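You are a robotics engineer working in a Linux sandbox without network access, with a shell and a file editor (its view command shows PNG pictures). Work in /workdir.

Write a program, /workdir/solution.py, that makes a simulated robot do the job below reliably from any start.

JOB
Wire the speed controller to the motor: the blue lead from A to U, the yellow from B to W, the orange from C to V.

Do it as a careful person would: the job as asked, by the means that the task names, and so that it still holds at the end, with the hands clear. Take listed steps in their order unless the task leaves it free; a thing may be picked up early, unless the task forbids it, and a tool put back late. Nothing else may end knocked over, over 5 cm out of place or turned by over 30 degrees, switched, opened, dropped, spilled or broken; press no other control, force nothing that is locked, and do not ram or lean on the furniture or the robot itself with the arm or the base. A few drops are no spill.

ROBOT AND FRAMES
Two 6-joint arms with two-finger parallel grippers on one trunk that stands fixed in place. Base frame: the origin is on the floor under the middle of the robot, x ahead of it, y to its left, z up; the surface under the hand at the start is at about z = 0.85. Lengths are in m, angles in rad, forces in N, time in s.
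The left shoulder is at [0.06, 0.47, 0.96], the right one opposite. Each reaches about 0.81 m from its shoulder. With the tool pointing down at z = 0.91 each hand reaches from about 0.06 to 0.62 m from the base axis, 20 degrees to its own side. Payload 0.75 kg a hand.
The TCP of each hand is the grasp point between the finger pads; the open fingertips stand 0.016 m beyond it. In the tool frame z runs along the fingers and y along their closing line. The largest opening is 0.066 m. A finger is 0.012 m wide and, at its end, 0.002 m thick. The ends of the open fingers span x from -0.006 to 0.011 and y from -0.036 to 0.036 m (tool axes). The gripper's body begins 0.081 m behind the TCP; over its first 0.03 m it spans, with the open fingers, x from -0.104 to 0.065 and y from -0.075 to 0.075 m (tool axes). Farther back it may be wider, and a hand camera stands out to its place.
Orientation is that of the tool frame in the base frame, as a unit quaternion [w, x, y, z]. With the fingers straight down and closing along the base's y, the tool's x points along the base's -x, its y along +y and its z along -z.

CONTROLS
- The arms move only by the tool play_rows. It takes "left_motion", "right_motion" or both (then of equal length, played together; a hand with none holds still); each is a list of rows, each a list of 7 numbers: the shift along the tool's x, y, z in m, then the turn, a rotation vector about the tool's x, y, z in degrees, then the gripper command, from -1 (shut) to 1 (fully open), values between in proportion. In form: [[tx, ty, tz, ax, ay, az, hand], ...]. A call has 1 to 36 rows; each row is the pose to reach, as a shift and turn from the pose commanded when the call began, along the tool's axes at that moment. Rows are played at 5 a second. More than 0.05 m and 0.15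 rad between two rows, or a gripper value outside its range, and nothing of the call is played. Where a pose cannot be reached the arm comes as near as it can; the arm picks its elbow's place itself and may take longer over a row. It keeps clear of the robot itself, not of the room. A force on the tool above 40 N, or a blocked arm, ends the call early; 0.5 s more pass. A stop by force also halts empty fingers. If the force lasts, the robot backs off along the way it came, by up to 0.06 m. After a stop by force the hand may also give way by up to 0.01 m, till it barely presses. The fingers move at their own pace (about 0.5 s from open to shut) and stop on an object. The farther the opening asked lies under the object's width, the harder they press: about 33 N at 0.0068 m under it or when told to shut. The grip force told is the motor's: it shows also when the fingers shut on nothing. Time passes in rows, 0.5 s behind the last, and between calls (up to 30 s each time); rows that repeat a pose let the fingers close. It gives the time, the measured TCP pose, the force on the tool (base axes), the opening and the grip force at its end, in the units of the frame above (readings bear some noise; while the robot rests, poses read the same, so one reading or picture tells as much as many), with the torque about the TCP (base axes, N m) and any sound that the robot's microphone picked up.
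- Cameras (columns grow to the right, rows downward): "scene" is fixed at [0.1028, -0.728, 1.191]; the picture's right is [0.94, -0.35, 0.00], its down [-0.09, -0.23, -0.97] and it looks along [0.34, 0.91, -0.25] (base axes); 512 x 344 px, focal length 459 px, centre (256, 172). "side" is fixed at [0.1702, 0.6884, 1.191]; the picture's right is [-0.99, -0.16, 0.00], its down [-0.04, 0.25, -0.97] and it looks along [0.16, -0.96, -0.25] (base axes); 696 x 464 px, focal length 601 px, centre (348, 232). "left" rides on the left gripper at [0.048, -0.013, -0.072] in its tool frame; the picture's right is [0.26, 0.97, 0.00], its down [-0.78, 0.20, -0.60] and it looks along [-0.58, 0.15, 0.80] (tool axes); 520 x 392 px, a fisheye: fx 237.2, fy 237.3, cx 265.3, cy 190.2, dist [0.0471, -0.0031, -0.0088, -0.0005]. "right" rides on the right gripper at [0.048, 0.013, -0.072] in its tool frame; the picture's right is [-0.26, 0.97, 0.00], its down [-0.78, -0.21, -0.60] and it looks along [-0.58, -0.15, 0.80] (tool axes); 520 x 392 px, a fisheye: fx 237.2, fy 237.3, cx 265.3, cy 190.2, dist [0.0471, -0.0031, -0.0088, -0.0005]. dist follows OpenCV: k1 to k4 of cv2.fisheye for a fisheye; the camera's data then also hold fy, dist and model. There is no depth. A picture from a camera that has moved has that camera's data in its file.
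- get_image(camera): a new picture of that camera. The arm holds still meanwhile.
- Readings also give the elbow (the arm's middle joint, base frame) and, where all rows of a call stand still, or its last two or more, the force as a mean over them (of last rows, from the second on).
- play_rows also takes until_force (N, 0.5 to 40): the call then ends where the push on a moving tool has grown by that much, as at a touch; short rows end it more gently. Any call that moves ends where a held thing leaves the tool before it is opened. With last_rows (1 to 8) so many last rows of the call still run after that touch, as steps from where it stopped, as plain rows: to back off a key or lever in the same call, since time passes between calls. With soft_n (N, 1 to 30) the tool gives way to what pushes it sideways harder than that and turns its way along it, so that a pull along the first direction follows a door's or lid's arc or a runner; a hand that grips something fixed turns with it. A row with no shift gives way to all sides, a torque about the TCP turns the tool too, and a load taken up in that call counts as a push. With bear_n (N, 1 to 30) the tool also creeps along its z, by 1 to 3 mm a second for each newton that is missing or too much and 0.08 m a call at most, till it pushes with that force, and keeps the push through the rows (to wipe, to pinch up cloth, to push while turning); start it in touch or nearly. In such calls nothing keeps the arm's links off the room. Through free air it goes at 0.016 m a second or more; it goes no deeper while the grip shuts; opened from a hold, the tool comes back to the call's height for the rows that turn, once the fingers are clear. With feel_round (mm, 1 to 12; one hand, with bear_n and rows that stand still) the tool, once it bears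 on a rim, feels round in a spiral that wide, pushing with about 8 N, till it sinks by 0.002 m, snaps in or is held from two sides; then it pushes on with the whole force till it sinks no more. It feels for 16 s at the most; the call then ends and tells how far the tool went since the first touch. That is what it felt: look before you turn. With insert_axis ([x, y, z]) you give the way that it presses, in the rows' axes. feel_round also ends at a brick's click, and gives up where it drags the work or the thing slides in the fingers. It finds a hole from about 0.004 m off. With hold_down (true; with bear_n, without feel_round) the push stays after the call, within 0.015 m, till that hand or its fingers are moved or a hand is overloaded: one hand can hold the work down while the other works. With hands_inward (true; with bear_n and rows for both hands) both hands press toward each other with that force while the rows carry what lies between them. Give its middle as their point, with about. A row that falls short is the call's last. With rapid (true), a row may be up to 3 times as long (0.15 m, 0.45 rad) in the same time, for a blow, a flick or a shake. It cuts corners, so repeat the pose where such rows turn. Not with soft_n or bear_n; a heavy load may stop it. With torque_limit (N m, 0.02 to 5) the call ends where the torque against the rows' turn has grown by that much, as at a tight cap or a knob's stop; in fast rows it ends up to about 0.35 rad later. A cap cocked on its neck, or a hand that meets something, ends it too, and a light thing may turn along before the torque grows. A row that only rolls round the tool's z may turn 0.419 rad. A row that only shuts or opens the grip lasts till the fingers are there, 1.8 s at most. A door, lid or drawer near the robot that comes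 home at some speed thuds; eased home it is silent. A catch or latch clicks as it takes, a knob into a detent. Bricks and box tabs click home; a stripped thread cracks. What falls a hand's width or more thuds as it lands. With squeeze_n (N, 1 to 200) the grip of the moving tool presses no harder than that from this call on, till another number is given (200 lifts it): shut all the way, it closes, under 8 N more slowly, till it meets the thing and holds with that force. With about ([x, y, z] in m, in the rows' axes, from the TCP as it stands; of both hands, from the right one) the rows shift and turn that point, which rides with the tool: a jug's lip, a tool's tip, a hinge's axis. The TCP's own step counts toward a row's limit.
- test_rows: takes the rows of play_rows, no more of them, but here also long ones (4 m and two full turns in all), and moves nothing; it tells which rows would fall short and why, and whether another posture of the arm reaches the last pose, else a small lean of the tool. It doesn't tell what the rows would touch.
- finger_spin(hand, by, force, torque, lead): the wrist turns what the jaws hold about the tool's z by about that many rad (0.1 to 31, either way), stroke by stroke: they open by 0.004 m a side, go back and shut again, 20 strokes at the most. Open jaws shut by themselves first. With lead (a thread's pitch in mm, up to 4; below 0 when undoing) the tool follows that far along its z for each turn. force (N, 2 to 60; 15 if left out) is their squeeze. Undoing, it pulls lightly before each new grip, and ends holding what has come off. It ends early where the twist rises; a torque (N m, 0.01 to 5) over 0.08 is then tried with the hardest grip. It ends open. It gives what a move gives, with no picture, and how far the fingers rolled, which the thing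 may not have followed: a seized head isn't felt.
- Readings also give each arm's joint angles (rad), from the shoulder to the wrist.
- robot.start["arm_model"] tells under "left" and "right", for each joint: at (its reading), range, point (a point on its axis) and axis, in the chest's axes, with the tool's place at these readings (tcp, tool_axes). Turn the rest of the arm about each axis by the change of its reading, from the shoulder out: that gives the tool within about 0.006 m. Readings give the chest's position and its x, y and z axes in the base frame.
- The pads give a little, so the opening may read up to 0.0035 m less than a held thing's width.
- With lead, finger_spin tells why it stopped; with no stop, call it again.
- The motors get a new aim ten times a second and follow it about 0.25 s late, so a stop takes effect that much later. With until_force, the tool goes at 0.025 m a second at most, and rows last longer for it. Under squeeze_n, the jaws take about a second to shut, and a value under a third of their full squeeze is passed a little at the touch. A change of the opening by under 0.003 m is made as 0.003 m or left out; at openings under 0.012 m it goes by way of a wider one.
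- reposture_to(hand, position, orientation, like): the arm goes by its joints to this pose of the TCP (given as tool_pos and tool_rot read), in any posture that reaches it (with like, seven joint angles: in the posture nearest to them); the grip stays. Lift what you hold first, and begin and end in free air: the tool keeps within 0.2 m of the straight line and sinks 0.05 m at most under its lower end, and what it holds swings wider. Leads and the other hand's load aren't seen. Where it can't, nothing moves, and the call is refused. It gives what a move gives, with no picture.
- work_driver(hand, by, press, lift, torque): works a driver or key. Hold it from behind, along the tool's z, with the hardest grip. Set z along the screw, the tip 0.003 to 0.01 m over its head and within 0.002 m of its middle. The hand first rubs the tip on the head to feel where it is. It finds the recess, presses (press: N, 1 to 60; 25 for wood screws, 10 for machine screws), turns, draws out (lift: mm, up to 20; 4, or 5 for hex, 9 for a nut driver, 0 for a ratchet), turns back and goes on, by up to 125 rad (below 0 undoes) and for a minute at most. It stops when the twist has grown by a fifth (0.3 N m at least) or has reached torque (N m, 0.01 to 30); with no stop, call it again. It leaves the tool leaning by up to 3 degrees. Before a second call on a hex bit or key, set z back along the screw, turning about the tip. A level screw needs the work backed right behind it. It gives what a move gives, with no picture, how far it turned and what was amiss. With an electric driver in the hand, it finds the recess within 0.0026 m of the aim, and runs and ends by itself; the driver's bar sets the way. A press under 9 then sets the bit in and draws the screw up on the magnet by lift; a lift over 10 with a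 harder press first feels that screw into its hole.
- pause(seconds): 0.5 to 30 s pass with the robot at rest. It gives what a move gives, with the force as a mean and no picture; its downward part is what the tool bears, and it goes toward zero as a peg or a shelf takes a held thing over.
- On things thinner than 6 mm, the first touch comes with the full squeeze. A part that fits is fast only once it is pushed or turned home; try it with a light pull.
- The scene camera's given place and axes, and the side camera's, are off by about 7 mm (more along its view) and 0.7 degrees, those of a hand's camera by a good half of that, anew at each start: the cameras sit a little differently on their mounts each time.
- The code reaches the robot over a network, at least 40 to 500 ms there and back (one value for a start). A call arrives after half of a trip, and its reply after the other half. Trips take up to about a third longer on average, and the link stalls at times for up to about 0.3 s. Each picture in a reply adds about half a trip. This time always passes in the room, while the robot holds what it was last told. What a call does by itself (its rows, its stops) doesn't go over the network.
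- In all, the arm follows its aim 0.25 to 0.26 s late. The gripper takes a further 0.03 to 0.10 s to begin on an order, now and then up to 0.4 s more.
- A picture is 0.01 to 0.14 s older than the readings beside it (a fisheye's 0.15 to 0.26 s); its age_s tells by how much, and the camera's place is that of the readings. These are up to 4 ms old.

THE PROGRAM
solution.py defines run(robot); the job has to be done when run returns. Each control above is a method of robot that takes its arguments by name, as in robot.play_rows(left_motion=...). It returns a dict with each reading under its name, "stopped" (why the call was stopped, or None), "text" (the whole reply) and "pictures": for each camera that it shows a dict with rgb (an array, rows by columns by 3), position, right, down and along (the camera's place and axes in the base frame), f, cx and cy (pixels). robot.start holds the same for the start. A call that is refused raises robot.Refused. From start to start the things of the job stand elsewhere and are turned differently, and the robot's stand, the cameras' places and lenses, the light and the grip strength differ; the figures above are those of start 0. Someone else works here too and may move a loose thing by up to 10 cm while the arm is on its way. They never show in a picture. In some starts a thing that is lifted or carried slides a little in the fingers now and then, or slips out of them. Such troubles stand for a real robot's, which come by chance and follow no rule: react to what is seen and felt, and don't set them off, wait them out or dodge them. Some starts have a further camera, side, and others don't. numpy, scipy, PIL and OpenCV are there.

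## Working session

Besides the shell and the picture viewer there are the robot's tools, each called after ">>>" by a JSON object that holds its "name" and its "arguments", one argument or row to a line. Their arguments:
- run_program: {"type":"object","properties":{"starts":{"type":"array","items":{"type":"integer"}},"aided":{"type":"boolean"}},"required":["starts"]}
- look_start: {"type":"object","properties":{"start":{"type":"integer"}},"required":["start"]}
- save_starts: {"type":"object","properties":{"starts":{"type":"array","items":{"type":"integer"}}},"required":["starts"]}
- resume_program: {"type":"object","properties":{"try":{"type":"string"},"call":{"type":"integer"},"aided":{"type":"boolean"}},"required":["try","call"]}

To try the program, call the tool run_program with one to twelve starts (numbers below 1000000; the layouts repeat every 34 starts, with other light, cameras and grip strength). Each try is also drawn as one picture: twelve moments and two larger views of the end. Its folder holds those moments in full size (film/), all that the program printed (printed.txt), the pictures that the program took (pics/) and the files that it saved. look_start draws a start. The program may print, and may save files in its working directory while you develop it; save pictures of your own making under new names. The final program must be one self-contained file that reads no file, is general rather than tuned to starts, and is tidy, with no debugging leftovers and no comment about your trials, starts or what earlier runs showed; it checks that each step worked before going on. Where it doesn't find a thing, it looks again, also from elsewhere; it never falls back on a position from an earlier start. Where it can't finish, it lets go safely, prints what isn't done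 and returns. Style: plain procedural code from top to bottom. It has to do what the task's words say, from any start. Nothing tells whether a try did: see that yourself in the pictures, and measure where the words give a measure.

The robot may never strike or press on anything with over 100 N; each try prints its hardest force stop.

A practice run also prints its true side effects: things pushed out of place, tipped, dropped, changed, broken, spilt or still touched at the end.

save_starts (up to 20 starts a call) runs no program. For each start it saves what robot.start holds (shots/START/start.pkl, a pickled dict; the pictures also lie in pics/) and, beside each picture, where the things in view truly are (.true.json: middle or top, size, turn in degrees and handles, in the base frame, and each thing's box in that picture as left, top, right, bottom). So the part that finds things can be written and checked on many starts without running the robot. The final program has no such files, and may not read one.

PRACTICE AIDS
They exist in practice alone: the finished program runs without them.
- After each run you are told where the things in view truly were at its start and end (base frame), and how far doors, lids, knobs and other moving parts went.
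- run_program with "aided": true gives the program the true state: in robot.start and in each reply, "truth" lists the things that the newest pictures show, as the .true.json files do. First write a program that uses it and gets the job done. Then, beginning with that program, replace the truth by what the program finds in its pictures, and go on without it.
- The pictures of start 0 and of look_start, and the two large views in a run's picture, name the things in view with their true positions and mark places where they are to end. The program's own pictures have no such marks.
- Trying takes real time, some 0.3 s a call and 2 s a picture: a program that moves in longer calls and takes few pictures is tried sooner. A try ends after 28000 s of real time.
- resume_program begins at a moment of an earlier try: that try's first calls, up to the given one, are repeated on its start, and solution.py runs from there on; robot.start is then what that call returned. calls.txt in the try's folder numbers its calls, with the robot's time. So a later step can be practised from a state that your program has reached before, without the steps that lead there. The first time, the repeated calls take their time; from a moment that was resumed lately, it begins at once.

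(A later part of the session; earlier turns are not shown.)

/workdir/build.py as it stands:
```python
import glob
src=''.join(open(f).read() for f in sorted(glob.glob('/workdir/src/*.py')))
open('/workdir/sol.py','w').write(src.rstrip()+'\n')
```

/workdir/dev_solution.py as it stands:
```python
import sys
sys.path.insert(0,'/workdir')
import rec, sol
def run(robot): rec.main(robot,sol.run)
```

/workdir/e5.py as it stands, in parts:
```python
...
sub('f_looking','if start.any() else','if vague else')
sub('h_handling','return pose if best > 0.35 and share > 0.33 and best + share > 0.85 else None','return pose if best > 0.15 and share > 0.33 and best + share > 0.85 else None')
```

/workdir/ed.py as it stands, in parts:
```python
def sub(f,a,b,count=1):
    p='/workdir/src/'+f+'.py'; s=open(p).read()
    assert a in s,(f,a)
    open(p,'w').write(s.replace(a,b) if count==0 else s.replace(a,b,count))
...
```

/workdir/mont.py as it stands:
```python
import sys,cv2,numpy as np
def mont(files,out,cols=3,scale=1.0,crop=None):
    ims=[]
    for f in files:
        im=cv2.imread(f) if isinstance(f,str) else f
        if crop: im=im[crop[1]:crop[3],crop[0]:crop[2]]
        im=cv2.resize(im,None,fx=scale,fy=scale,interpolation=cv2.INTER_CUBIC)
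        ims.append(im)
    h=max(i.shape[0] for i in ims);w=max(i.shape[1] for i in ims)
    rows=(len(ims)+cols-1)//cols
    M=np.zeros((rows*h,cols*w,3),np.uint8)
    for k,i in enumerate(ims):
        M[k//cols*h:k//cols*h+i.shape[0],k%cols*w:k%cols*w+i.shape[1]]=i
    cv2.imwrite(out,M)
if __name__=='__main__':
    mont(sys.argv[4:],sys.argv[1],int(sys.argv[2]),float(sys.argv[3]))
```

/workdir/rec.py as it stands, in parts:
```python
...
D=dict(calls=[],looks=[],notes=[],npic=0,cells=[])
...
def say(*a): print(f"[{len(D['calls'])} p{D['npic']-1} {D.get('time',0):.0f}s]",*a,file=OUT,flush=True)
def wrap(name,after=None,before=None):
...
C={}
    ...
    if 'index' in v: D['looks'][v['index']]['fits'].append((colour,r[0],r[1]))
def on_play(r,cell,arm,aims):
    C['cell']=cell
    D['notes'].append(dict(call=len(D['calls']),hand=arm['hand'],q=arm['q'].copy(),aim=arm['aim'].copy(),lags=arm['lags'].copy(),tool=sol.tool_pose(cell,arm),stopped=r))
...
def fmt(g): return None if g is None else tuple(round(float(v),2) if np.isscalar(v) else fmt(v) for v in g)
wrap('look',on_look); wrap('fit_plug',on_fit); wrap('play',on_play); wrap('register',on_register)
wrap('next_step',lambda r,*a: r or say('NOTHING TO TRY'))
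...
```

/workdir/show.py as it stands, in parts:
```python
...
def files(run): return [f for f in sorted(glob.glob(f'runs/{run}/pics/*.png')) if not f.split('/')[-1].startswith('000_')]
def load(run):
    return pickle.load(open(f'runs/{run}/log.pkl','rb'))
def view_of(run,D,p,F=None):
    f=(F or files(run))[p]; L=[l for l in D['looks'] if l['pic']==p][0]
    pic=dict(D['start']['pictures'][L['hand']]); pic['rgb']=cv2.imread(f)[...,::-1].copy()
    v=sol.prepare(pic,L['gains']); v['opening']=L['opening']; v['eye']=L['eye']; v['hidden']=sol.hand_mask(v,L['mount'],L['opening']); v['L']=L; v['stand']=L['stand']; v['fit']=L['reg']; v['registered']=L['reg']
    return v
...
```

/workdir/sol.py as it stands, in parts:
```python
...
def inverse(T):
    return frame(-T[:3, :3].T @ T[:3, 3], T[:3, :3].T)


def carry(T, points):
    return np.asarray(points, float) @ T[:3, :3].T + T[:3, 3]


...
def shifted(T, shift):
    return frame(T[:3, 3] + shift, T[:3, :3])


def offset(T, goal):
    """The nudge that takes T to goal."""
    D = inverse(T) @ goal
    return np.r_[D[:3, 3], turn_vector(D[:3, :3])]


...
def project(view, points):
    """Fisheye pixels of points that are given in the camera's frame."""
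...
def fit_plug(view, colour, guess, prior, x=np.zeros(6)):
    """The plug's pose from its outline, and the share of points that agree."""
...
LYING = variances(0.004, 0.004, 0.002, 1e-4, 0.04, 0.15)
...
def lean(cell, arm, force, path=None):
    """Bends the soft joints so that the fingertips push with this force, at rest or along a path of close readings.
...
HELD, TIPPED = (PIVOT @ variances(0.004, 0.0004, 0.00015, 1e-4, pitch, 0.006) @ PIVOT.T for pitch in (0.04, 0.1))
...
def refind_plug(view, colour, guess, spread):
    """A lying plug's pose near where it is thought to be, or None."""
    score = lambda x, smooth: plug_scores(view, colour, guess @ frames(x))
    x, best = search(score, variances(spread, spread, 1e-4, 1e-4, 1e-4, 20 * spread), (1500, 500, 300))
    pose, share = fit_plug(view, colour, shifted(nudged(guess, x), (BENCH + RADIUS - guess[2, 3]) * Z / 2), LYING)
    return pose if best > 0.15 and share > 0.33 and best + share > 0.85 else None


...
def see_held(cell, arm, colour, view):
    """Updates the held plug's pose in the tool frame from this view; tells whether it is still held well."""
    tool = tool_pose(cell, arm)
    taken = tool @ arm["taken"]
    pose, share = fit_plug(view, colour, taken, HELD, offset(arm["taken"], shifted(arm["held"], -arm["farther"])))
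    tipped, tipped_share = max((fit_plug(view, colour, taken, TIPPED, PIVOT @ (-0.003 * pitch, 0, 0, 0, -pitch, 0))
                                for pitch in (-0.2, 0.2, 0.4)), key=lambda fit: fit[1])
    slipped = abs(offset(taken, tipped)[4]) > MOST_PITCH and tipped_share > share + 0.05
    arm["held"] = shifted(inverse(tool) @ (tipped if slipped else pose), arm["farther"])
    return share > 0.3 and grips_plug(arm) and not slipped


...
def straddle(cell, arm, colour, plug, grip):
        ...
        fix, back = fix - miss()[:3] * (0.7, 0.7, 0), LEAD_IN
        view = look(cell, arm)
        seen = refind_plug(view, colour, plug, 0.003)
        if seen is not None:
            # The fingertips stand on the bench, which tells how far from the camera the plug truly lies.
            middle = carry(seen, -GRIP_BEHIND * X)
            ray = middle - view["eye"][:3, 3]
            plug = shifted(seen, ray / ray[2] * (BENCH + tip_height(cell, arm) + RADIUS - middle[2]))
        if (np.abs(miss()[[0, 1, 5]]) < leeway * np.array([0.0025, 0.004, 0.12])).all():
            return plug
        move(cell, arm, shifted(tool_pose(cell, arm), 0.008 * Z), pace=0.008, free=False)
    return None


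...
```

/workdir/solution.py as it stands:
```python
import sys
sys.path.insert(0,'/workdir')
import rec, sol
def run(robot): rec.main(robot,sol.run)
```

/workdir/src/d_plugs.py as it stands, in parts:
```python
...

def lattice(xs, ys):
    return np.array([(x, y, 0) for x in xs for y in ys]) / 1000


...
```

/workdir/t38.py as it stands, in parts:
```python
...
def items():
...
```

```bash
cd /workdir && cat t43.py; cat ed.py; cat show.py | head -50
```

```text
"""per-look held pitch: t43.py RUN p0 p1"""
import sys,pickle,numpy as np
from sol import *
np.set_printoptions(precision=1,suppress=True,linewidth=200)
D=pickle.load(open(f'runs/{sys.argv[1]}/log.pkl','rb'))
pitch=lambda T:np.degrees(np.arcsin(T[2,0]))
for L in D['looks']:
    if not int(sys.argv[2])<=L['pic']<=int(sys.argv[3]) or not L['fits'] or L['opening']>0.014: continue
    col,pose,sh=max(L['fits'],key=lambda f:f[2])
    ts=[t for t in L['truth'] or [] if t['name']==col+' plug']
    if not ts: continue
    t=min(ts,key=lambda t:np.linalg.norm(np.array(t['centre'])-pose[:3,3]))
    tool=L['eye']@inverse(L['mount'])
    held=inverse(tool)@pose
    tilt=np.degrees(np.arcsin(tool[:3,2]@unit(pose[:3,0]*[1,1,0])))
    print(L['pic'],L['by'],L['hand'][0],col,'est %.1f true %.1f tool tilt %.1f'%(pitch(pose),t['tilt']-90,tilt),'held pos',held[:3,3]*1000,'held pitch %.1f'%np.degrees(np.arcsin(held[2,0])),'sh %.2f'%sh,L['opening'])
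def sub(f,a,b,count=1):
    p='/workdir/src/'+f+'.py'; s=open(p).read()
    assert a in s,(f,a)
    open(p,'w').write(s.replace(a,b) if count==0 else s.replace(a,b,count))
def fun(f,name,new):
    """replace top-level function name by new text ('' deletes)"""
    import re
    p='/workdir/src/'+f+'.py'; s=open(p).read()
    a=s.index('def '+name+'('); m=re.search(r'\n\n\n(?=\S)',s[a:]); b=a+m.end() if m else len(s)
    open(p,'w').write(s[:a]+(new.strip('\n')+'\n\n\n' if new.strip() else '')+s[b:])
"""show.py RUN p1 p2 ... [-c cols] [-s scale] [-z x0,y0,x1,y1] [-f]: program pictures by index, with fits drawn"""
import sys,glob,json,pickle,numpy as np,cv2,sol
from mont import mont
def files(run): return [f for f in sorted(glob.glob(f'runs/{run}/pics/*.png')) if not f.split('/')[-1].startswith('000_')]
def load(run):
    return pickle.load(open(f'runs/{run}/log.pkl','rb'))
def view_of(run,D,p,F=None):
    f=(F or files(run))[p]; L=[l for l in D['looks'] if l['pic']==p][0]
    pic=dict(D['start']['pictures'][L['hand']]); pic['rgb']=cv2.imread(f)[...,::-1].copy()
    v=sol.prepare(pic,L['gains']); v['opening']=L['opening']; v['eye']=L['eye']; v['hidden']=sol.hand_mask(v,L['mount'],L['opening']); v['L']=L; v['stand']=L['stand']; v['fit']=L['reg']; v['registered']=L['reg']
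    return v
def draw(im,v,T,P,c,s):
    for u in sol.project(v,sol.carry(sol.inverse(v['eye'])@T,P)):
        if np.abs(u).max()<3000: cv2.circle(im,(int(((u[0]+.5)*s-.5)*8),int(((u[1]+.5)*s-.5)*8)),9,c,-1,cv2.LINE_AA,3)
if __name__=='__main__':
    a=sys.argv[1:]; opt=lambda k,d:(a.pop(a.index(k)+1),a.remove(k))[0] if k in a else d
    cols=int(opt('-c',2)); s=float(opt('-s',1.3)); z=opt('-z',None); fits='-f' in a
    if fits: a.remove('-f')
    run=a[0]; D=load(run); F=files(run); ims=[]
    for p in map(int,a[1:]):
        im=cv2.resize(cv2.imread(F[p]),None,fx=s,fy=s,interpolation=cv2.INTER_CUBIC)
        if fits and any(l['pic']==p for l in D['looks']):
            v=view_of(run,D,p,F); L=v['L']
            for a_,b_,_,_ in sol.STAND_EDGES: draw(im,v,L['stand'],sol.between(a_,b_,8),(0,255,0),s)
            for col,pose,share in L['fits']:
                if share>0.3: draw(im,v,pose,sol.plug_outline(sol.carry(sol.inverse(pose),v['eye'][:3,3]))[0],(255,0,255),s)
        if z: x0,y0,x1,y1=[int(float(t)*s) for t in z.split(',')]; im=im[y0:y1,x0:x1].copy()
        cv2.putText(im,str(p),(4,18),0,0.6,(0,255,255),2); ims.append(im)
    mont(ims,'v/a.png',cols)
```

```bash
cd /workdir && cat > t51.py <<'E'
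"""multi-start along the plug for held and refind fits"""
import sys,glob,pickle,numpy as np
from sol import *
import show
np.set_printoptions(precision=1,suppress=True,linewidth=200)
n=0
for d in sorted(glob.glob('runs/'+sys.argv[1]+'*')):
    run=d[5:]; D=show.load(run); F=show.files(run)
    for L in D['looks']:
        if not L['fits'] or L['by'] not in ('straddle','pick','enter','insert','seat','push_home'): continue
        col,pose,sh=L['fits'][0]
        n+=1
        if sh>0.72: continue
        v=show.view_of(run,D,L['pic'],F)
        prior=LYING if L['by']=='straddle' else HELD
        r=[fit_plug(v,col,pose,prior,np.r_[dx,0,0,0,0,0]) for dx in (-0.005,0.005)]
        b=max(r,key=lambda f:f[1])
        if b[1]>sh+0.04: print(run,L['pic'],L['by'],col,'%.2f -> %.2f'%(sh,b[1]),offset(pose,b[0])[:3]*1000,flush=True)
print(n)
E
(python3 t51.py 023 > /tmp/a.txt & python3 t51.py 024 > /tmp/b.txt; wait); cat /tmp/a.txt /tmp/b.txt
```

```text
023_start14 88 enter orange 0.62 -> 0.69 [-0. -0.  0.]
023_start15 71 straddle yellow 0.44 -> 0.98 [-8.2 -0.   0.5]
023_start15 88 straddle orange 0.56 -> 0.81 [-9.5 -0.2  1.3]
023_start15 93 straddle orange 0.65 -> 0.71 [-0.9 -0.   0.9]
023_start15 94 straddle orange 0.58 -> 0.62 [-2.2 -0.2  1.9]
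023_start15 116 enter orange 0.71 -> 0.77 [-0.  -0.   0.3]
023_start16 79 push_home yellow 0.67 -> 0.71 [ 0.   0.1 -0.2]
023_start17 71 enter yellow 0.58 -> 0.62 [-0.1 -0.   0.2]
023_start2 23 enter blue 0.71 -> 0.75 [-0.  -0.1  0. ]
023_start2 45 straddle yellow 0.60 -> 0.65 [-3.5 -0.3  1.9]
023_start2 76 straddle yellow 0.67 -> 0.96 [-2.6 -0.   0.6]
023_start2 77 straddle yellow 0.54 -> 1.00 [-4.5  0.  -0.7]
023_start2 78 straddle yellow 0.52 -> 1.00 [-6.1  0.2 -0.4]
023_start2 82 enter yellow 0.54 -> 0.60 [-0.  -0.1 -0.2]
023_start2 83 enter yellow 0.54 -> 0.62 [-0.  -0.  -0.1]
023_start2 106 push_home orange 0.62 -> 0.71 [-0.5 -0.   1. ]
023_start23 76 push_home yellow 0.60 -> 0.67 [-0.7  0.  -0.4]
023_start25 24 enter blue 0.52 -> 0.56 [ 0.  -0.1  0.1]
023_start25 30 straddle blue 0.60 -> 0.73 [-1.6 -0.4  1.8]
023_start25 32 pick blue 0.00 -> 0.08 [11.6 -0.5  0.1]
023_start28 74 straddle orange 0.48 -> 0.56 [-2.9 -1.3  1.7]
023_start28 121 enter orange 0.65 -> 0.71 [-0.  -0.1  0.2]
023_start28 122 push_home orange 0.69 -> 0.77 [-0.  -0.1  0.2]
597
024_start18 71 enter yellow 0.58 -> 0.62 [-0.3  0.   0. ]
024_start18 73 push_home yellow 0.62 -> 0.67 [ 0.   0.  -0.2]
024_start18 99 insert orange 0.67 -> 0.71 [-0. -0. -0.]
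024_start19 94 pick orange 0.71 -> 0.75 [-0.1  0.1  0.2]
024_start21 62 straddle yellow 0.44 -> 0.96 [-9.   0.3 -0.8]
024_start21 63 straddle yellow 0.40 -> 1.00 [-6.6  0.1 -2.3]
024_start21 80 push_home yellow 0.60 -> 0.65 [ 0.2 -0.1  0.1]
024_start21 90 enter orange 0.58 -> 0.62 [-0.1  0.  -0.1]
024_start24 62 enter yellow 0.62 -> 0.67 [-0.  -0.   0.1]
024_start24 73 straddle orange 0.62 -> 0.88 [-7.  -1.   4.6]
024_start24 76 straddle orange 0.60 -> 0.81 [6.6 0.2 0.9]
024_start24 77 straddle orange 0.71 -> 0.75 [ 1.7 -0.5  1.9]
024_start24 99 enter orange 0.54 -> 0.60 [ 0.1 -0.2  0.6]
024_start24 100 push_home orange 0.67 -> 0.71 [-0.  -0.   0.1]
024_start26 83 straddle orange 0.69 -> 0.73 [-5.9 -0.2  2.9]
024_start26 106 straddle orange 0.48 -> 1.00 [-7.1 -0.1 -0.3]
024_start26 108 straddle orange 0.54 -> 1.00 [-6.1  0.1  0.1]
024_start26 109 pick orange 0.42 -> 1.00 [-8.4  0.1  0.8]
024_start26 110 insert orange 0.29 -> 0.73 [-9.3  0.   0. ]
024_start26 121 enter orange 0.67 -> 0.71 [-0.1  0.1  0. ]
024_start27 74 straddle orange 0.69 -> 0.92 [-4.1 -0.6 -3.2]
024_start29 73 push_home yellow 0.71 -> 0.77 [-0.  -0.1  0.3]
024_start29 81 push_home yellow 0.71 -> 0.77 [-0.   0.1  0.6]
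024_start29 90 straddle orange 0.56 -> 0.75 [-11.   -0.5   1.8]
024_start30 71 straddle orange 0.71 -> 0.79 [-1.3 -0.5  1.3]
024_start30 78 straddle orange 0.52 -> 0.96 [-8.4  0.1  1.1]
024_start30 79 straddle orange 0.56 -> 0.96 [-4.6 -0.2 -0.2]
024_start30 81 insert orange 0.69 -> 0.73 [-0.1  0.  -0.1]
585
```

```bash
cd /workdir && rm -rf src_v9 && cp -r src src_v9 && cat > /tmp/e.py <<'E'
from ed import *
sub('d_plugs','''def lattice(xs, ys):''','''def slide_plug(view, colour, guess, prior, x=np.zeros(6)):
    """As fit_plug, but a poor fit is also tried from further back and ahead, as the sides fit anywhere along the plug."""
    best = fit_plug(view, colour, guess, prior, x)
    for slide in (-0.005, -0.009, 0.005):
        if best[1] < 0.75:
            other = fit_plug(view, colour, guess, prior, x + (slide, 0, 0, 0, 0, 0))
            best = other if other[1] > best[1] + 0.12 else best
    return best


def lattice(xs, ys):''')
sub('h_handling','pose, share = fit_plug(view, colour, shifted(nudged','pose, share = slide_plug(view, colour, shifted(nudged')
sub('h_handling','pose, share = fit_plug(view, colour, taken, HELD','pose, share = slide_plug(view, colour, taken, HELD')
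sub('h_handling','''0.004, 0.12])).all():
            return plug''','''0.004, 0.12])).all():
            if arm["load"][2] > 15:
                lean(cell, arm, -7 * Z)
            return plug''')
E
PYTHONPATH=. python3 /tmp/e.py && python3 build.py && python3 - <<'E'
s=open('/workdir/rec.py').read()
s=s.replace("""def on_play(""","""def on_slide(r,v,colour,*a,**k):
    C['share']=r[1]
    if 'index' in v:
        f=D['looks'][v['index']]['fits']
        if r[1]>f[0][2]+0.1: say('      slid %.2f>%.2f %.0fmm'%(f[0][2],r[1],1000*sol.offset(f[0][1],r[0])[0]))
        f[:]=[(colour,r[0],r[1])]
def on_play(""",1).replace("wrap('play',on_play)","wrap('slide_plug',on_slide); wrap('play',on_play)")
open('/workdir/rec.py','w').write(s)
E
cp dev_solution.py solution.py; cat t48.py
```

```text
import pickle,glob,sys,numpy as np
from sol import *
np.set_printoptions(precision=1,suppress=True,linewidth=200)
R=[]
for d in sorted(sum([glob.glob('runs/'+p+'*') for p in sys.argv[1:]],[])):
    D=pickle.load(open(d+'/log.pkl','rb')); C=D['calls']; N={n['call']:n for n in D['notes']}
    for L in D['looks']:
        i=L['call']
        if L['by']=='straddle' and i<len(C) and C[i][0]=='play_rows':
            h=L['hand']; k=C[i][1].get(h+'_motion')
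            if k and len(k)==3 and k[-1][6]==-1 and i+1 in N and i-1 in N:
                a,b=C[i-2][2],C[i][2]; T0,T1=N[i-1]['tool'],N[i+1]['tool']
                R.append((a[h+'_force'][2],b[h+'_force'][2],np.linalg.norm(b[h+'_force']),bool(b['stopped']),(carry(T0,TIP_BACK)[2]-BENCH)*1000,*(offset(T0,T1)[:3]*1000),b[h+'_grip_width']*1000,h=='left'))
R=np.array(R); print(len(R))
for lo,hi in ((-10,2),(2,5),(5,8),(8,11),(11,14),(14,30)):
    m=(R[:,0]>=lo)&(R[:,0]<hi)
    if m.any(): print(lo,hi,m.sum(),'stops',R[m,3].sum(),'after fz %.1f |f| %.1f max %.1f'%(R[m,1].mean(),R[m,2].mean(),R[m,2].max()),'tip z %.1f'%R[m,4].mean(),'moved',np.abs(R[m,5:8]).mean(0),'left',R[m,9].mean().round(2))
```

```bash
cd /workdir && python3 t48.py 022 023 024
```

```text
246
2 5 2 stops 0.0 after fz 8.1 |f| 11.4 max 11.5 tip z 0.1 moved [0.2 0.8 0.5] left 1.0
5 8 17 stops 0.0 after fz 8.6 |f| 9.5 max 13.6 tip z 0.2 moved [0.4 1.2 0.6] left 0.53
8 11 40 stops 0.0 after fz 10.2 |f| 11.0 max 17.1 tip z 0.3 moved [0.6 1.3 0.5] left 0.5
11 14 81 stops 0.0 after fz 11.7 |f| 12.6 max 18.6 tip z 0.6 moved [0.4 1.4 0.3] left 0.58
14 30 106 stops 3.0 after fz 14.0 |f| 15.3 max 22.0 tip z 1.4 moved [0.5 2.1 0.6] left 0.77
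```

>>> {"name": "run_program", "arguments": {
  "starts": [8,9,11,22,31,32,33,0],
  "aided": true
}}

```text
start 8: the program ran to its end; ended at 703 s after 363 calls; force stops 0; side effects: none; picture: runs/025_start8/film.png
truly, at the start (base frame, m): yellow lead middle [0.389, 0.275, 0.853]; yellow plug middle [0.475, 0.31, 0.856], turned -99.0 degrees; yellow plug middle [0.459, 0.216, 0.856], turned -99.0 degrees; orange lead middle [0.307, 0.118, 0.853]; orange plug middle [0.38, 0.174, 0.856], turned -84.0 degrees; orange plug middle [0.39, 0.078, 0.856], turned -84.0 degrees; blue lead middle [0.299, -0.091, 0.853]; blue plug middle [0.389, -0.071, 0.856], turned -109.0 degrees; blue plug middle [0.358, -0.162, 0.856], turned -109.0 degrees; motor test stand middle [0.477, 0.008, 0.883], turned -91.0 degrees; receiver switch middle [0.563, -0.046, 0.873], slid to 0.0 (shut 0.0, open 0.01); servo test board middle [0.595, -0.09, 0.872], turned -84.0 degrees; servo arm middle [0.627, -0.132, 0.899], turned to -0.0 degrees (shut -50.0, open 50.0); cover screw middle [0.549, 0.388, 0.854], turned 3.0 degrees; cover screw middle [0.561, 0.388, 0.854], turned 3.0 degrees; cover screw middle [0.573, 0.389, 0.854], turned 3.0 degrees
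truly, at the end (base frame, m): yellow lead middle [0.383, -0.008, 0.876]; yellow plug middle [0.437, 0.094, 0.882], turned -90.0 degrees; yellow plug middle [0.433, -0.113, 0.882], turned -92.0 degrees; orange lead middle [0.361, -0.007, 0.88]; orange plug middle [0.436, 0.059, 0.882], turned -91.0 degrees; orange plug middle [0.434, -0.077, 0.882], turned -91.0 degrees; blue lead middle [0.37, 0.046, 0.87]; blue plug middle [0.438, 0.131, 0.882], turned -91.0 degrees; blue plug middle [0.434, -0.041, 0.882], turned -91.0 degrees; cover screw middle [0.549, 0.388, 0.854], turned 3.0 degrees; cover screw middle [0.561, 0.388, 0.854], turned 3.0 degrees; cover screw middle [0.573, 0.389, 0.854], turned 3.0 degrees; spares tray middle [0.59, 0.415, 0.857], turned -87.0 degrees; new battery lead middle [0.598, 0.432, 0.854]; new charge port middle [0.637, 0.387, 0.86], turned -87.0 degrees; motor test stand middle [0.477, 0.008, 0.883], turned -91.0 degrees
truly, parts that move: receiver switch slides from 0 (shut) to 10 (open) mm: 0 at the start, 0 to 0 on the way, 0 at the end; servo arm turns from -50 (shut) to 50 (open) degrees: -0 at the start, -0 to -0 on the way, -0 at the end; tester button slides from 0 (shut) to 3 (open) mm: -0 at the start, -0 to -0 on the way, -0 at the end
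All three leads are plugged in.

start 9: the program ran to its end; ended at 699 s after 310 calls; force stops 0; side effects: none; picture: runs/025_start9/film.png
truly, at the start (base frame, m): yellow lead middle [0.304, 0.218, 0.853]; yellow plug middle [0.394, 0.235, 0.856], turned -111.0 degrees; yellow plug middle [0.36, 0.145, 0.856], turned -111.0 degrees; orange lead middle [0.306, 0.057, 0.853]; orange plug middle [0.395, 0.082, 0.856], turned -106.0 degrees; orange plug middle [0.369, -0.01, 0.856], turned -106.0 degrees; blue lead middle [0.306, -0.113, 0.853]; blue plug middle [0.379, -0.055, 0.856], turned -83.0 degrees; blue plug middle [0.391, -0.151, 0.856], turned -83.0 degrees; motor test stand middle [0.478, 0.034, 0.883], turned -89.0 degrees; receiver switch middle [0.563, -0.046, 0.873], slid to 0.0 (shut 0.0, open 0.01); servo test board middle [0.595, -0.09, 0.872], turned -84.0 degrees; cover screw middle [0.537, 0.387, 0.854], turned 3.0 degrees
truly, at the end (base frame, m): yellow lead middle [0.384, 0.016, 0.876]; yellow plug middle [0.435, 0.12, 0.882], turned -89.0 degrees; yellow plug middle [0.437, -0.088, 0.882], turned -90.0 degrees; orange lead middle [0.362, 0.016, 0.875]; orange plug middle [0.436, 0.084, 0.882], turned -90.0 degrees; orange plug middle [0.437, -0.052, 0.882], turned -90.0 degrees; blue lead middle [0.371, 0.069, 0.868]; blue plug middle [0.435, 0.156, 0.882], turned -89.0 degrees; blue plug middle [0.437, -0.016, 0.882], turned -90.0 degrees; cover screw middle [0.537, 0.387, 0.854], turned 3.0 degrees; spares tray middle [0.59, 0.415, 0.857], turned -87.0 degrees; motor test stand middle [0.478, 0.034, 0.883], turned -89.0 degrees; new battery plug middle [0.626, 0.448, 0.856], turned -90.0 degrees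; servo test board middle [0.595, -0.09, 0.872], turned -84.0 degrees; receiver switch middle [0.563, -0.046, 0.873], slid to 0.0 (shut 0.0, open 0.01)
truly, parts that move: receiver switch slides from 0 (shut) to 10 (open) mm: 0 at the start, 0 to 0 on the way, 0 at the end; servo arm turns from -50 (shut) to 50 (open) degrees: -0 at the start, -0 to -0 on the way, -0 at the end; tester button slides from 0 (shut) to 3 (open) mm: -0 at the start, -0 to -0 on the way, -0 at the end
All three leads are plugged in.

start 11: the program ran to its end; ended at 762 s after 365 calls; force stops 0; side effects: none; picture: runs/025_start11/film.png
truly, at the start (base frame, m): yellow lead middle [0.257, 0.176, 0.853]; yellow plug middle [0.326, 0.238, 0.856], turned -80.0 degrees; yellow plug middle [0.343, 0.143, 0.856], turned -80.0 degrees; orange lead middle [0.257, 0.038, 0.853]; orange plug middle [0.348, 0.056, 0.856], turned -110.0 degrees; orange plug middle [0.315, -0.034, 0.856], turned -110.0 degrees; blue lead middle [0.197, -0.131, 0.852]; blue plug middle [0.272, -0.077, 0.856], turned -85.0 degrees; blue plug middle [0.279, -0.173, 0.856], turned -85.0 degrees; motor test stand middle [0.432, 0.008, 0.883], turned -92.0 degrees; receiver switch middle [0.513, -0.046, 0.873], slid to 0.0 (shut 0.0, open 0.01); cover screw middle [0.488, 0.387, 0.854], turned 3.0 degrees; cover screw middle [0.499, 0.388, 0.854], turned 3.0 degrees; servo test board middle [0.545, -0.09, 0.872], turned -84.0 degrees; cover screw middle [0.511, 0.388, 0.854], turned 3.0 degrees; servo arm middle [0.577, -0.132, 0.899], turned to -0.0 degrees (shut -50.0, open 50.0)
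truly, at the end (base frame, m): yellow lead middle [0.338, -0.006, 0.876]; yellow plug middle [0.394, 0.095, 0.882], turned -92.0 degrees; yellow plug middle [0.385, -0.112, 0.882], turned -93.0 degrees; orange lead middle [0.316, -0.005, 0.876]; orange plug middle [0.393, 0.06, 0.882], turned -93.0 degrees; orange plug middle [0.387, -0.076, 0.882], turned -93.0 degrees; blue lead middle [0.326, 0.048, 0.869]; blue plug middle [0.396, 0.131, 0.882], turned -92.0 degrees; blue plug middle [0.388, -0.04, 0.882], turned -93.0 degrees; cover screw middle [0.488, 0.387, 0.854], turned 3.0 degrees; cover screw middle [0.499, 0.388, 0.854], turned 3.0 degrees; cover screw middle [0.511, 0.388, 0.854], turned 3.0 degrees; cover screw middle [0.523, 0.389, 0.854], turned 3.0 degrees; spares tray middle [0.54, 0.415, 0.857], turned -87.0 degrees; new battery lead middle [0.548, 0.432, 0.854]; new charge port middle [0.587, 0.387, 0.86], turned -87.0 degrees
truly, parts that move: receiver switch slides from 0 (shut) to 10 (open) mm: 0 at the start, 0 to 0 on the way, 0 at the end; servo arm turns from -50 (shut) to 50 (open) degrees: -0 at the start, -0 to -0 on the way, -0 at the end; tester button slides from 0 (shut) to 3 (open) mm: -0 at the start, -0 to -0 on the way, -0 at the end
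All three leads are plugged in.

start 22: the program ran to its end; ended at 550 s after 299 calls; force stops 0; side effects: none; picture: runs/025_start22/film.png
truly, at the start (base frame, m): yellow lead middle [0.233, 0.089, 0.854]; yellow plug middle [0.312, 0.135, 0.856], turned -90.0 degrees; yellow plug middle [0.313, 0.043, 0.856], turned -91.0 degrees; orange lead middle [0.26, 0.116, 0.853]; orange plug middle [0.335, 0.17, 0.856], turned -85.0 degrees; orange plug middle [0.343, 0.074, 0.856], turned -86.0 degrees; blue lead middle [0.243, -0.106, 0.853]; blue plug middle [0.32, -0.055, 0.856], turned -88.0 degrees; blue plug middle [0.324, -0.151, 0.856], turned -88.0 degrees; motor test stand middle [0.438, 0.074, 0.883], turned -89.0 degrees; receiver switch middle [0.513, -0.046, 0.873], slid to 0.0 (shut 0.0, open 0.01); servo test board middle [0.545, -0.09, 0.872], turned -84.0 degrees; servo arm middle [0.577, -0.132, 0.899], turned to -0.0 degrees (shut -50.0, open 50.0); cover screw middle [0.488, 0.387, 0.854], turned 3.0 degrees; cover screw middle [0.499, 0.388, 0.854], turned 3.0 degrees; cover screw middle [0.511, 0.388, 0.854], turned 3.0 degrees
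truly, at the end (base frame, m): yellow lead middle [0.344, 0.054, 0.876]; yellow plug middle [0.394, 0.159, 0.882], turned -88.0 degrees; yellow plug middle [0.399, -0.049, 0.882], turned -89.0 degrees; orange lead middle [0.322, 0.054, 0.883]; orange plug middle [0.394, 0.123, 0.882], turned -88.0 degrees; orange plug middle [0.398, -0.013, 0.882], turned -89.0 degrees; blue lead middle [0.33, 0.108, 0.869]; blue plug middle [0.393, 0.195, 0.882], turned -88.0 degrees; blue plug middle [0.396, 0.023, 0.882], turned -89.0 degrees; cover screw middle [0.488, 0.387, 0.854], turned 3.0 degrees; cover screw middle [0.499, 0.388, 0.854], turned 3.0 degrees; cover screw middle [0.511, 0.388, 0.854], turned 3.0 degrees; cover screw middle [0.523, 0.389, 0.854], turned 3.0 degrees; spares tray middle [0.54, 0.415, 0.857], turned -87.0 degrees; motor test stand middle [0.438, 0.074, 0.883], turned -88.0 degrees; new battery lead middle [0.548, 0.432, 0.854]
truly, parts that move: receiver switch slides from 0 (shut) to 10 (open) mm: 0 at the start, 0 to 0 on the way, 0 at the end; servo arm turns from -50 (shut) to 50 (open) degrees: -0 at the start, -0 to -0 on the way, -0 at the end; tester button slides from 0 (shut) to 3 (open) mm: -0 at the start, -0 to -0 on the way, -0 at the end
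All three leads are plugged in.

start 31: the program ran to its end; ended at 644 s after 339 calls; force stops 0; side effects: none; picture: runs/025_start31/film.png
truly, at the start (base frame, m): yellow lead middle [0.269, 0.172, 0.853]; yellow plug middle [0.332, 0.24, 0.856], turned -75.0 degrees; yellow plug middle [0.358, 0.147, 0.856], turned -75.0 degrees; orange lead middle [0.256, 0.014, 0.853]; orange plug middle [0.32, 0.08, 0.856], turned -75.0 degrees; orange plug middle [0.344, -0.013, 0.856], turned -75.0 degrees; blue lead middle [0.248, -0.12, 0.853]; blue plug middle [0.331, -0.081, 0.856], turned -96.0 degrees; blue plug middle [0.321, -0.177, 0.856], turned -96.0 degrees; motor test stand middle [0.437, 0.035, 0.883], turned -90.0 degrees; receiver switch middle [0.513, -0.046, 0.873], slid to 0.0 (shut 0.0, open 0.01); servo test board middle [0.545, -0.09, 0.872], turned -84.0 degrees; servo arm middle [0.577, -0.132, 0.899], turned to -0.0 degrees (shut -50.0, open 50.0); cover screw middle [0.499, 0.388, 0.854], turned 3.0 degrees; tester button middle [0.667, 0.013, 0.89], slid to -0.0 (shut 0.0, open 0.003); cover screw middle [0.511, 0.388, 0.854], turned 3.0 degrees
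truly, at the end (base frame, m): yellow lead middle [0.344, 0.018, 0.874]; yellow plug middle [0.395, 0.121, 0.882], turned -89.0 degrees; yellow plug middle [0.395, -0.087, 0.882], turned -91.0 degrees; orange lead middle [0.321, 0.017, 0.874]; orange plug middle [0.395, 0.085, 0.882], turned -90.0 degrees; orange plug middle [0.395, -0.051, 0.882], turned -90.0 degrees; blue lead middle [0.334, 0.073, 0.866]; blue plug middle [0.395, 0.157, 0.882], turned -90.0 degrees; blue plug middle [0.394, -0.015, 0.882], turned -90.0 degrees; spares tray middle [0.54, 0.415, 0.857], turned -87.0 degrees; new charge port middle [0.587, 0.387, 0.86], turned -87.0 degrees; motor test stand middle [0.437, 0.035, 0.883], turned -90.0 degrees; new battery plug middle [0.576, 0.448, 0.856], turned -90.0 degrees; servo arm middle [0.577, -0.132, 0.899], turned to -0.0 degrees (shut -50.0, open 50.0); servo test board middle [0.545, -0.09, 0.872], turned -84.0 degrees; receiver switch middle [0.513, -0.046, 0.873], slid to 0.0 (shut 0.0, open 0.01)
truly, parts that move: receiver switch slides from 0 (shut) to 10 (open) mm: 0 at the start, 0 to 0 on the way, 0 at the end; servo arm turns from -50 (shut) to 50 (open) degrees: -0 at the start, -0 to -0 on the way, -0 at the end; tester button slides from 0 (shut) to 3 (open) mm: -0 at the start, -0 to -0 on the way, -0 at the end
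All three leads are plugged in.

start 32: the program ran to its end; ended at 704 s after 347 calls; force stops 0; side effects: none; picture: runs/025_start32/film.png
truly, at the start (base frame, m): yellow lead middle [0.292, 0.238, 0.853]; yellow plug middle [0.374, 0.281, 0.856], turned -94.0 degrees; yellow plug middle [0.368, 0.185, 0.856], turned -94.0 degrees; orange lead middle [0.329, 0.055, 0.853]; orange plug middle [0.409, 0.1, 0.856], turned -92.0 degrees; orange plug middle [0.405, 0.004, 0.856], turned -92.0 degrees; blue lead middle [0.291, -0.103, 0.853]; blue plug middle [0.378, -0.072, 0.856], turned -102.0 degrees; blue plug middle [0.358, -0.166, 0.856], turned -102.0 degrees; motor test stand middle [0.487, 0.035, 0.883], turned -90.0 degrees; receiver switch middle [0.563, -0.046, 0.873], slid to 0.0 (shut 0.0, open 0.01); servo test board middle [0.595, -0.09, 0.872], turned -84.0 degrees; servo arm middle [0.627, -0.132, 0.899], turned to -0.0 degrees (shut -50.0, open 50.0)
truly, at the end (base frame, m): yellow lead middle [0.393, 0.017, 0.876]; yellow plug middle [0.445, 0.121, 0.882], turned -89.0 degrees; yellow plug middle [0.446, -0.087, 0.882], turned -91.0 degrees; orange lead middle [0.371, 0.017, 0.875]; orange plug middle [0.445, 0.085, 0.882], turned -90.0 degrees; orange plug middle [0.444, -0.051, 0.882], turned -90.0 degrees; blue lead middle [0.38, 0.07, 0.87]; blue plug middle [0.445, 0.157, 0.882], turned -90.0 degrees; blue plug middle [0.445, -0.015, 0.882], turned -90.0 degrees; spares tray middle [0.59, 0.415, 0.857], turned -87.0 degrees; new battery lead middle [0.598, 0.432, 0.854]; motor test stand middle [0.487, 0.035, 0.883], turned -90.0 degrees; new charge port middle [0.637, 0.387, 0.86], turned -87.0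 degrees; servo arm middle [0.627, -0.132, 0.899], turned to -0.0 degrees (shut -50.0, open 50.0); new battery plug middle [0.626, 0.448, 0.856], turned -90.0 degrees; servo test board middle [0.595, -0.09, 0.872], turned -84.0 degrees
truly, parts that move: receiver switch slides from 0 (shut) to 10 (open) mm: 0 at the start, 0 to 0 on the way, 0 at the end; servo arm turns from -50 (shut) to 50 (open) degrees: -0 at the start, -0 to -0 on the way, -0 at the end; tester button slides from 0 (shut) to 3 (open) mm: -0 at the start, -0 to -0 on the way, -0 at the end
All three leads are plugged in.

start 33: the program ran to its end; ended at 555 s after 308 calls; force stops 0; side effects: none; picture: runs/025_start33/film.png
truly, at the start (base frame, m): yellow lead middle [0.288, 0.168, 0.853]; yellow plug middle [0.366, 0.218, 0.856], turned -88.0 degrees; yellow plug middle [0.368, 0.122, 0.856], turned -88.0 degrees; orange lead middle [0.284, 0.025, 0.853]; orange plug middle [0.377, 0.025, 0.856], turned -121.0 degrees; orange plug middle [0.327, -0.057, 0.856], turned -121.0 degrees; blue lead middle [0.319, -0.175, 0.853]; blue plug middle [0.402, -0.133, 0.856], turned -94.0 degrees; blue plug middle [0.395, -0.229, 0.856], turned -94.0 degrees; motor test stand middle [0.479, 0.011, 0.883], turned -90.0 degrees; receiver switch middle [0.563, -0.096, 0.873], slid to 0.0 (shut 0.0, open 0.01); servo test board middle [0.595, -0.14, 0.872], turned -84.0 degrees; servo arm middle [0.627, -0.182, 0.899], turned to -0.0 degrees (shut -50.0, open 50.0)
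truly, at the end (base frame, m): yellow lead middle [0.385, -0.007, 0.877]; yellow plug middle [0.438, 0.096, 0.882], turned -89.0 degrees; yellow plug middle [0.437, -0.111, 0.882], turned -91.0 degrees; orange lead middle [0.363, -0.007, 0.876]; orange plug middle [0.438, 0.061, 0.882], turned -90.0 degrees; orange plug middle [0.437, -0.075, 0.882], turned -90.0 degrees; blue lead middle [0.372, 0.045, 0.87]; blue plug middle [0.438, 0.133, 0.882], turned -90.0 degrees; blue plug middle [0.437, -0.039, 0.882], turned -91.0 degrees; spares tray middle [0.59, 0.365, 0.857], turned -87.0 degrees; new board plug middle [0.629, 0.371, 0.855], turned -90.0 degrees; new battery plug middle [0.626, 0.398, 0.856], turned -90.0 degrees; new charge port middle [0.637, 0.337, 0.86], turned -87.0 degrees; servo arm middle [0.627, -0.182, 0.899], turned to -0.0 degrees (shut -50.0, open 50.0); motor test stand middle [0.479, 0.011, 0.883], turned -90.0 degrees; receiver switch middle [0.563, -0.096, 0.873], slid to 0.0 (shut 0.0, open 0.01)
truly, parts that move: receiver switch slides from 0 (shut) to 10 (open) mm: 0 at the start, 0 to 0 on the way, 0 at the end; servo arm turns from -50 (shut) to 50 (open) degrees: -0 at the start, -0 to -0 on the way, -0 at the end; tester button slides from 0 (shut) to 3 (open) mm: -0 at the start, -0 to -0 on the way, -0 at the end
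All three leads are plugged in.

start 0: the program ran to its end; ended at 587 s after 308 calls; force stops 0; side effects: none; picture: runs/025_start0/film.png
truly, at the start (base frame, m): yellow lead middle [0.298, 0.137, 0.853]; yellow plug middle [0.385, 0.169, 0.856], turned -101.0 degrees; yellow plug middle [0.366, 0.075, 0.856], turned -101.0 degrees; orange lead middle [0.288, -0.045, 0.853]; orange plug middle [0.366, 0.003, 0.856], turned -90.0 degrees; orange plug middle [0.366, -0.093, 0.856], turned -90.0 degrees; blue lead middle [0.289, -0.179, 0.853]; blue plug middle [0.367, -0.13, 0.856], turned -89.0 degrees; blue plug middle [0.369, -0.226, 0.856], turned -89.0 degrees; motor test stand middle [0.487, -0.015, 0.883], turned -90.0 degrees; receiver switch middle [0.563, -0.096, 0.873], slid to 0.0 (shut 0.0, open 0.01); servo test board middle [0.595, -0.14, 0.872], turned -84.0 degrees; servo arm middle [0.627, -0.182, 0.899], turned to -0.0 degrees (shut -50.0, open 50.0)
truly, at the end (base frame, m): yellow lead middle [0.393, -0.033, 0.877]; yellow plug middle [0.445, 0.071, 0.882], turned -89.0 degrees; yellow plug middle [0.446, -0.137, 0.882], turned -91.0 degrees; orange lead middle [0.371, -0.033, 0.877]; orange plug middle [0.445, 0.035, 0.882], turned -90.0 degrees; orange plug middle [0.446, -0.101, 0.882], turned -90.0 degrees; blue lead middle [0.379, 0.021, 0.871]; blue plug middle [0.445, 0.107, 0.882], turned -90.0 degrees; blue plug middle [0.446, -0.065, 0.882], turned -90.0 degrees; spares tray middle [0.59, 0.365, 0.857], turned -87.0 degrees; new charge port middle [0.637, 0.337, 0.86], turned -87.0 degrees; servo arm middle [0.627, -0.182, 0.899], turned to -0.0 degrees (shut -50.0, open 50.0); receiver switch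 middle [0.563, -0.096, 0.873], slid to 0.0 (shut 0.0, open 0.01); servo test board middle [0.595, -0.14, 0.872], turned -84.0 degrees; motor test stand middle [0.487, -0.015, 0.883], turned -90.0 degrees
truly, parts that move: receiver switch slides from 0 (shut) to 10 (open) mm: 0 at the start, 0 to 0 on the way, 0 at the end; servo arm turns from -50 (shut) to 50 (open) degrees: -0 at the start, -0 to -0 on the way, -0 at the end; tester button slides from 0 (shut) to 3 (open) mm: -0 at the start, -0 to -0 on the way, -0 at the end
All three leads are plugged in.
```

```bash
cd /workdir && python3 br.py 025
```

```text
025_start0 |p8 l(-78,-116,0) >(-63,-10) |p15 r(-77,-217,-38) U ~-2 +2 |p27 l(-42,-3,-15) A ~-2 +1 |p38 l(-82,89,-11) >(-117,-19) |p44 l(-103,134,27) B ~-2 +2 |p55 r(-113,-28,-43) W ~-2 +2 |p67 l(-80,17,-1) {slid 0.40>0.83 -7mm} C ~-2 +1 |p78 r(-80,-84,-35) {not held 0.85 0.0109 pitch 0.28} >(-101,-88) {PICK FAILED} |p85 r(-100,-90,-48) {slid 0.54>0.96 -8mm} V ~-2 +1 |p97 END 587s real 1349 cpu 70
025_start8 |p8 l(-44,-85,-18) >(-64,-8) |p15 r(-77,-177,-40) U {STAND JUMP [ 4.9 -8.2 -12.1]} ~+2 +0 |p25 l(-48,10,-6) A ~-2 +1 |p36 l(16,210,-7) >(-126,21) |p43 l(-112,178,27) B ~~~-2 +2 |p59 r(-126,-4,-41) {PICK FAILED} |p67 r(-126,-4,-42) W ~~-2 +2 |p80 {DRAW OUT (-48,73,6 13d)} {shut on 0.0015} |p85 l(-111,45,-17) >(-126,11) |p92 l(-92,138,6) C ~-2 +1 |p104 r(-96,-42,-30) V ~-2 +1 |p115 END 703s real 1509 cpu 72
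025_start9 |p8 l(-57,-89,6) >(-64,1) |p14 r(-65,-159,-30) U ~-2 +1 |p25 l(-53,12,-5) A ~-2 +2 |p37 l(-76,109,-21) >(-126,31) |p44 l(-111,133,24) B ~-2 +1 |p56 r(-108,0,-25) W ~-2 +1 |p68 {DRAW OUT (-43,46,7 -16d)} {shut on 0.002} |p73 r(-74,-45,-8) V ~-2 +2 |p85 l(-113,78,61) C ~-2 +1 |p97 END 699s real 1484 cpu 59
025_start11 |p8 l(-114,-90,7) >(-76,6) |p14 r(-107,-184,-47) U ~-2 +1 |p25 l(-61,26,7) A ~~~-2 +2 |p41 {DRAW OUT (-54,133,8 13d)} {shut on 0.0016} |p46 l(-89,124,10) >(-126,31) |p53 l(-122,149,30) B ~~~-2 +2 |p69 r(-109,5,-26) W ~-2 +2 |p81 {DRAW OUT (-45,43,6 -15d)} {shut on 0.0064} |p86 r(-75,-47,-9) V {unreg l 0.00/26 s0} ~-2 +1 |p98 l(-105,67,54) C ~{unreg l 0.43/44 s8} ~~-2 +2 |p113 END 762s real 1645 cpu 72
025_start22 |p8 l(-79,-126,-0) >(-105,34) |p14 r(-117,-137,-37) U ~-2 +1 {gap U 1.3 close} |p28 l(-104,47,32) A ~-2 +2 |p39 l(-87,88,9) B ~-2 +1 |p50 r(-82,-33,-28) W ~-2 +1 |p63 {DRAW OUT (-38,6,7 18d)} {shut on 0.0027} |p68 l(-93,105,15) C {pitched 0.85 0.0107 pitch 0.16} {pitched 0.79 0.0107 pitch 0.15} {pitched 0.83 0.0107 pitch 0.16} ~-2 {pitched 0.85 0.0107 pitch 0.15} +2 |p80 r(-109,-35,-42) V {unreg l 0.09/34 s0} ~-2 +1 |p93 END 550s real 1362 cpu 63
025_start31 |p8 l(-64,-118,-7) >(-75,-9) |p15 r(-92,-178,-37) U ~-2 +1 |p27 l(-54,16,-2) A ~-2 +2 |p38 {DRAW OUT (-37,116,6 16d)} {shut on 0.0016} |p43 l(-105,86,-8) >(-126,1) |p50 l(-124,119,32) B ~-2 +1 |p62 r(-112,-19,-31) {slid 0.56>0.96 -4mm} W ~-2 +1 {gap U 1.2 close} |p77 r(-53,-46,16) V {unreg l 0.42/31 s1} ~-2 +2 |p88 orange (-77,50,7 28d) EXTRA VIEWS 4 {DRAW OUT (-77,50,7 28d)} {shut on 0.0013} |p95 l(-124,37,51) C ~-2 +1 |p107 END 644s real 1432 cpu 80
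025_start32 |p8 l(-68,-109,-12) >(-85,12) |p15 r(-107,-159,-41) U ~-2 +2 |p26 l(-86,30,19) A ~-2 +2 |p40 l(-79,150,-3) >(-127,-60) |p47 l(-143,112,42) B {pitched 0.88 0.0109 pitch 0.12} ~-2 +1 |p59 r(-125,-68,-56) W ~-2 +1 |p72 {DRAW OUT (-37,66,6 -1d)} {shut on 0.0063} |p77 {DRAW OUT (-42,-30,7 3d)} {shut on 0.0021} |p82 r(-95,-29,6) V ~+2 +0 |p93 l(-114,78,60) C ~~~-2 +2 |p109 END 704s real 1518 cpu 67
025_start33 |p8 r(-35,-147,-5) >(-105,-10) |p14 r(-114,-127,-17) U ~+2 +0 |p25 l(-95,9,6) {slid 0.69>0.92 -1mm} A ~-2 +1 |p37 l(-70,111,2) >(-138,10) |p44 l(-114,161,24) B ~-2 +1 |p56 r(-140,-11,-52) W ~-2 +2 |p68 {DRAW OUT (-61,13,7 -29d)} {shut on 0.0019} |p73 l(-118,35,-20) C ~-2 +2 |p85 r(-113,-75,-47) V ~+2 +0 |p96 END 556s real 1280 cpu 65
```

```bash
cd /workdir && sed -n 1,30p runs/025_start8/trace.txt | cut -c1-200; grep -n "p59\|p6[0-7] " runs/025_start8/trace.txt | cut -c1-200; cat > t52.py <<'E'
"""label strips for all layouts"""
import glob,numpy as np,cv2,sol,show
from mont import mont
seen={}
for d in sorted(glob.glob('runs/0[12]*_start*')):
    if glob.glob(d+'/log.pkl') and int(d[5:8])>=17: seen[int(d.split('start')[-1])%34]=d[5:]
ims=[]
for k,run in sorted(seen.items()):
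    D=show.load(run); F=show.files(run); parts=[]
    for hand,ys in (('left',np.arange(0.145,0.025,-0.0006)),('right',np.arange(-0.025,-0.145,-0.0006))):
        Ls=[l for l in D['looks'] if l['hand']==hand and l['reg']>0.6 and l['by']=='look_from']
        if not Ls: continue
        v=show.view_of(run,D,Ls[0]['pic'],F)
        yy,zz=np.meshgrid(ys,np.arange(0.06,0.022,-0.0006))
        px=sol.project(v,sol.carry(sol.inverse(v['eye'])@v['stand'],np.stack([0*yy,yy,zz],-1))).astype(np.float32)
        parts.append(cv2.remap(v['rgb'][...,::-1].copy(),px,None,cv2.INTER_LINEAR))
    if len(parts)==2:
        im=np.hstack(parts); cv2.putText(im,str(k),(180,55),0,0.5,(0,255,0),2); ims.append(im)
print(sorted(seen)); mont(ims,'v/a.png',3)
E
python3 t52.py
```

```text
[5 p1 6s] camera left [101.5 100.   99.3]
[10 p3 13s] camera right [ 92.4 100.   96.1]
[19 p6 32s] find_stand True [443.9   7.8 -16.3]
[24 p8 40s] SURVEY  stand [441.3  11.4  -4.2]
[24 p8 40s]    blue (-44,-85,6 -18d) (-75,-177,6 -19d)
[24 p8 40s]   pick l (-44,-85,6 -18d) (0.44, 0.0) run-up 0
[37 p13 62s]   set down (-64,-8,6 0d)
[45 p15 77s] SURVEY  stand [440.4  10.4  -6.8]
[45 p15 77s]    blue (-68,-6,7 7d) (-77,-177,6 -40d)
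[45 p15 77s]   pick r (-77,-177,6 -40d) (0.26, 0.0) run-up 0
[55 p19 94s]   insert U 0.22 (0.04, -1.3, 0.44, 0.0)
[60 p21 105s]       STAND JUMP [  4.9  -8.2 -12.1]
[62 p21 109s]       press True [10.8 -5.4 28.9] [12.7 39.1 59. ]
[66 p23 117s]       tip [ 3.6  0.3 -0.3] [ 4.1 -0.3 -0.2] sh 0.62 33 [-6.4 -6.4  0.9]
[68 p23 126s]       push True 6.0F-6,-1,-2 11.8F-8,0,-5 helper [-0.2 -0.1 -0. ]
[68 p23 126s]       push True helper [0. 0. 0.]
[74 p23 137s]     seated
[78 p25 144s] SURVEY U stand [443.4   1.2 -16.1]
[78 p25 144s]    blue (-48,10,7 -6d)
[78 p25 144s]   pick l (-48,10,7 -6d) (0.26, 0.0) run-up 0
[88 p29 160s]   insert A -0.22 (0.04, 1.3, 0.6, 0.0)
[95 p31 177s]       press True [ 7.6  3.6 25.4] [11.8 38.8 59.3]
[99 p33 184s]       tip [3.3 0.5 0.1] [3.2 0.1 0. ] sh 0.77 36 [-5.8  4.6 -0.8]
[101 p33 193s]       push False 5.1F-6,-2,-6 8.7F-6,-4,-9 helper [-0.2  0.1 -0. ]
[103 p34 198s]       push True 3.0F-14,0,-6 helper [ 0.1 -0.1 -0.1]
[109 p34 209s]     seated
[113 p36 216s] SURVEY UA stand [444.5   6.  -14.5]
[113 p36 216s]    yellow (38,305,6 -5d) (16,210,6 -7d)
[113 p36 216s]   pick l (16,210,6 -7d) (0.26, 0.0) run-up 0
[126 p41 236s]   set down (-126,21,6 0d)
42:[185 p59 353s] SURVEY UAB stand [443.4   8.3 -14.4]
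43:[185 p59 353s]    yellow (-126,-4,8 -41d)
44:[185 p59 353s]   pick r (-126,-4,8 -41d) (0.26, 0.0) run-up 0
45:[205 p65 385s]     PICK FAILED
46:[209 p67 392s] SURVEY UAB stand [443.6   7.6 -12.3]
47:[209 p67 392s]    yellow (-126,-4,8 -42d)
48:[209 p67 392s]   pick r (-126,-4,8 -42d) (0.26, 0.0) run-up 0
[0, 1, 2, 3, 4, 5, 6, 7, 8, 9, 10, 11, 12, 13, 14, 15, 16, 17, 18, 19, 20, 21, 22, 23, 24, 25, 26, 27, 28, 29, 30, 31, 32, 33]
```

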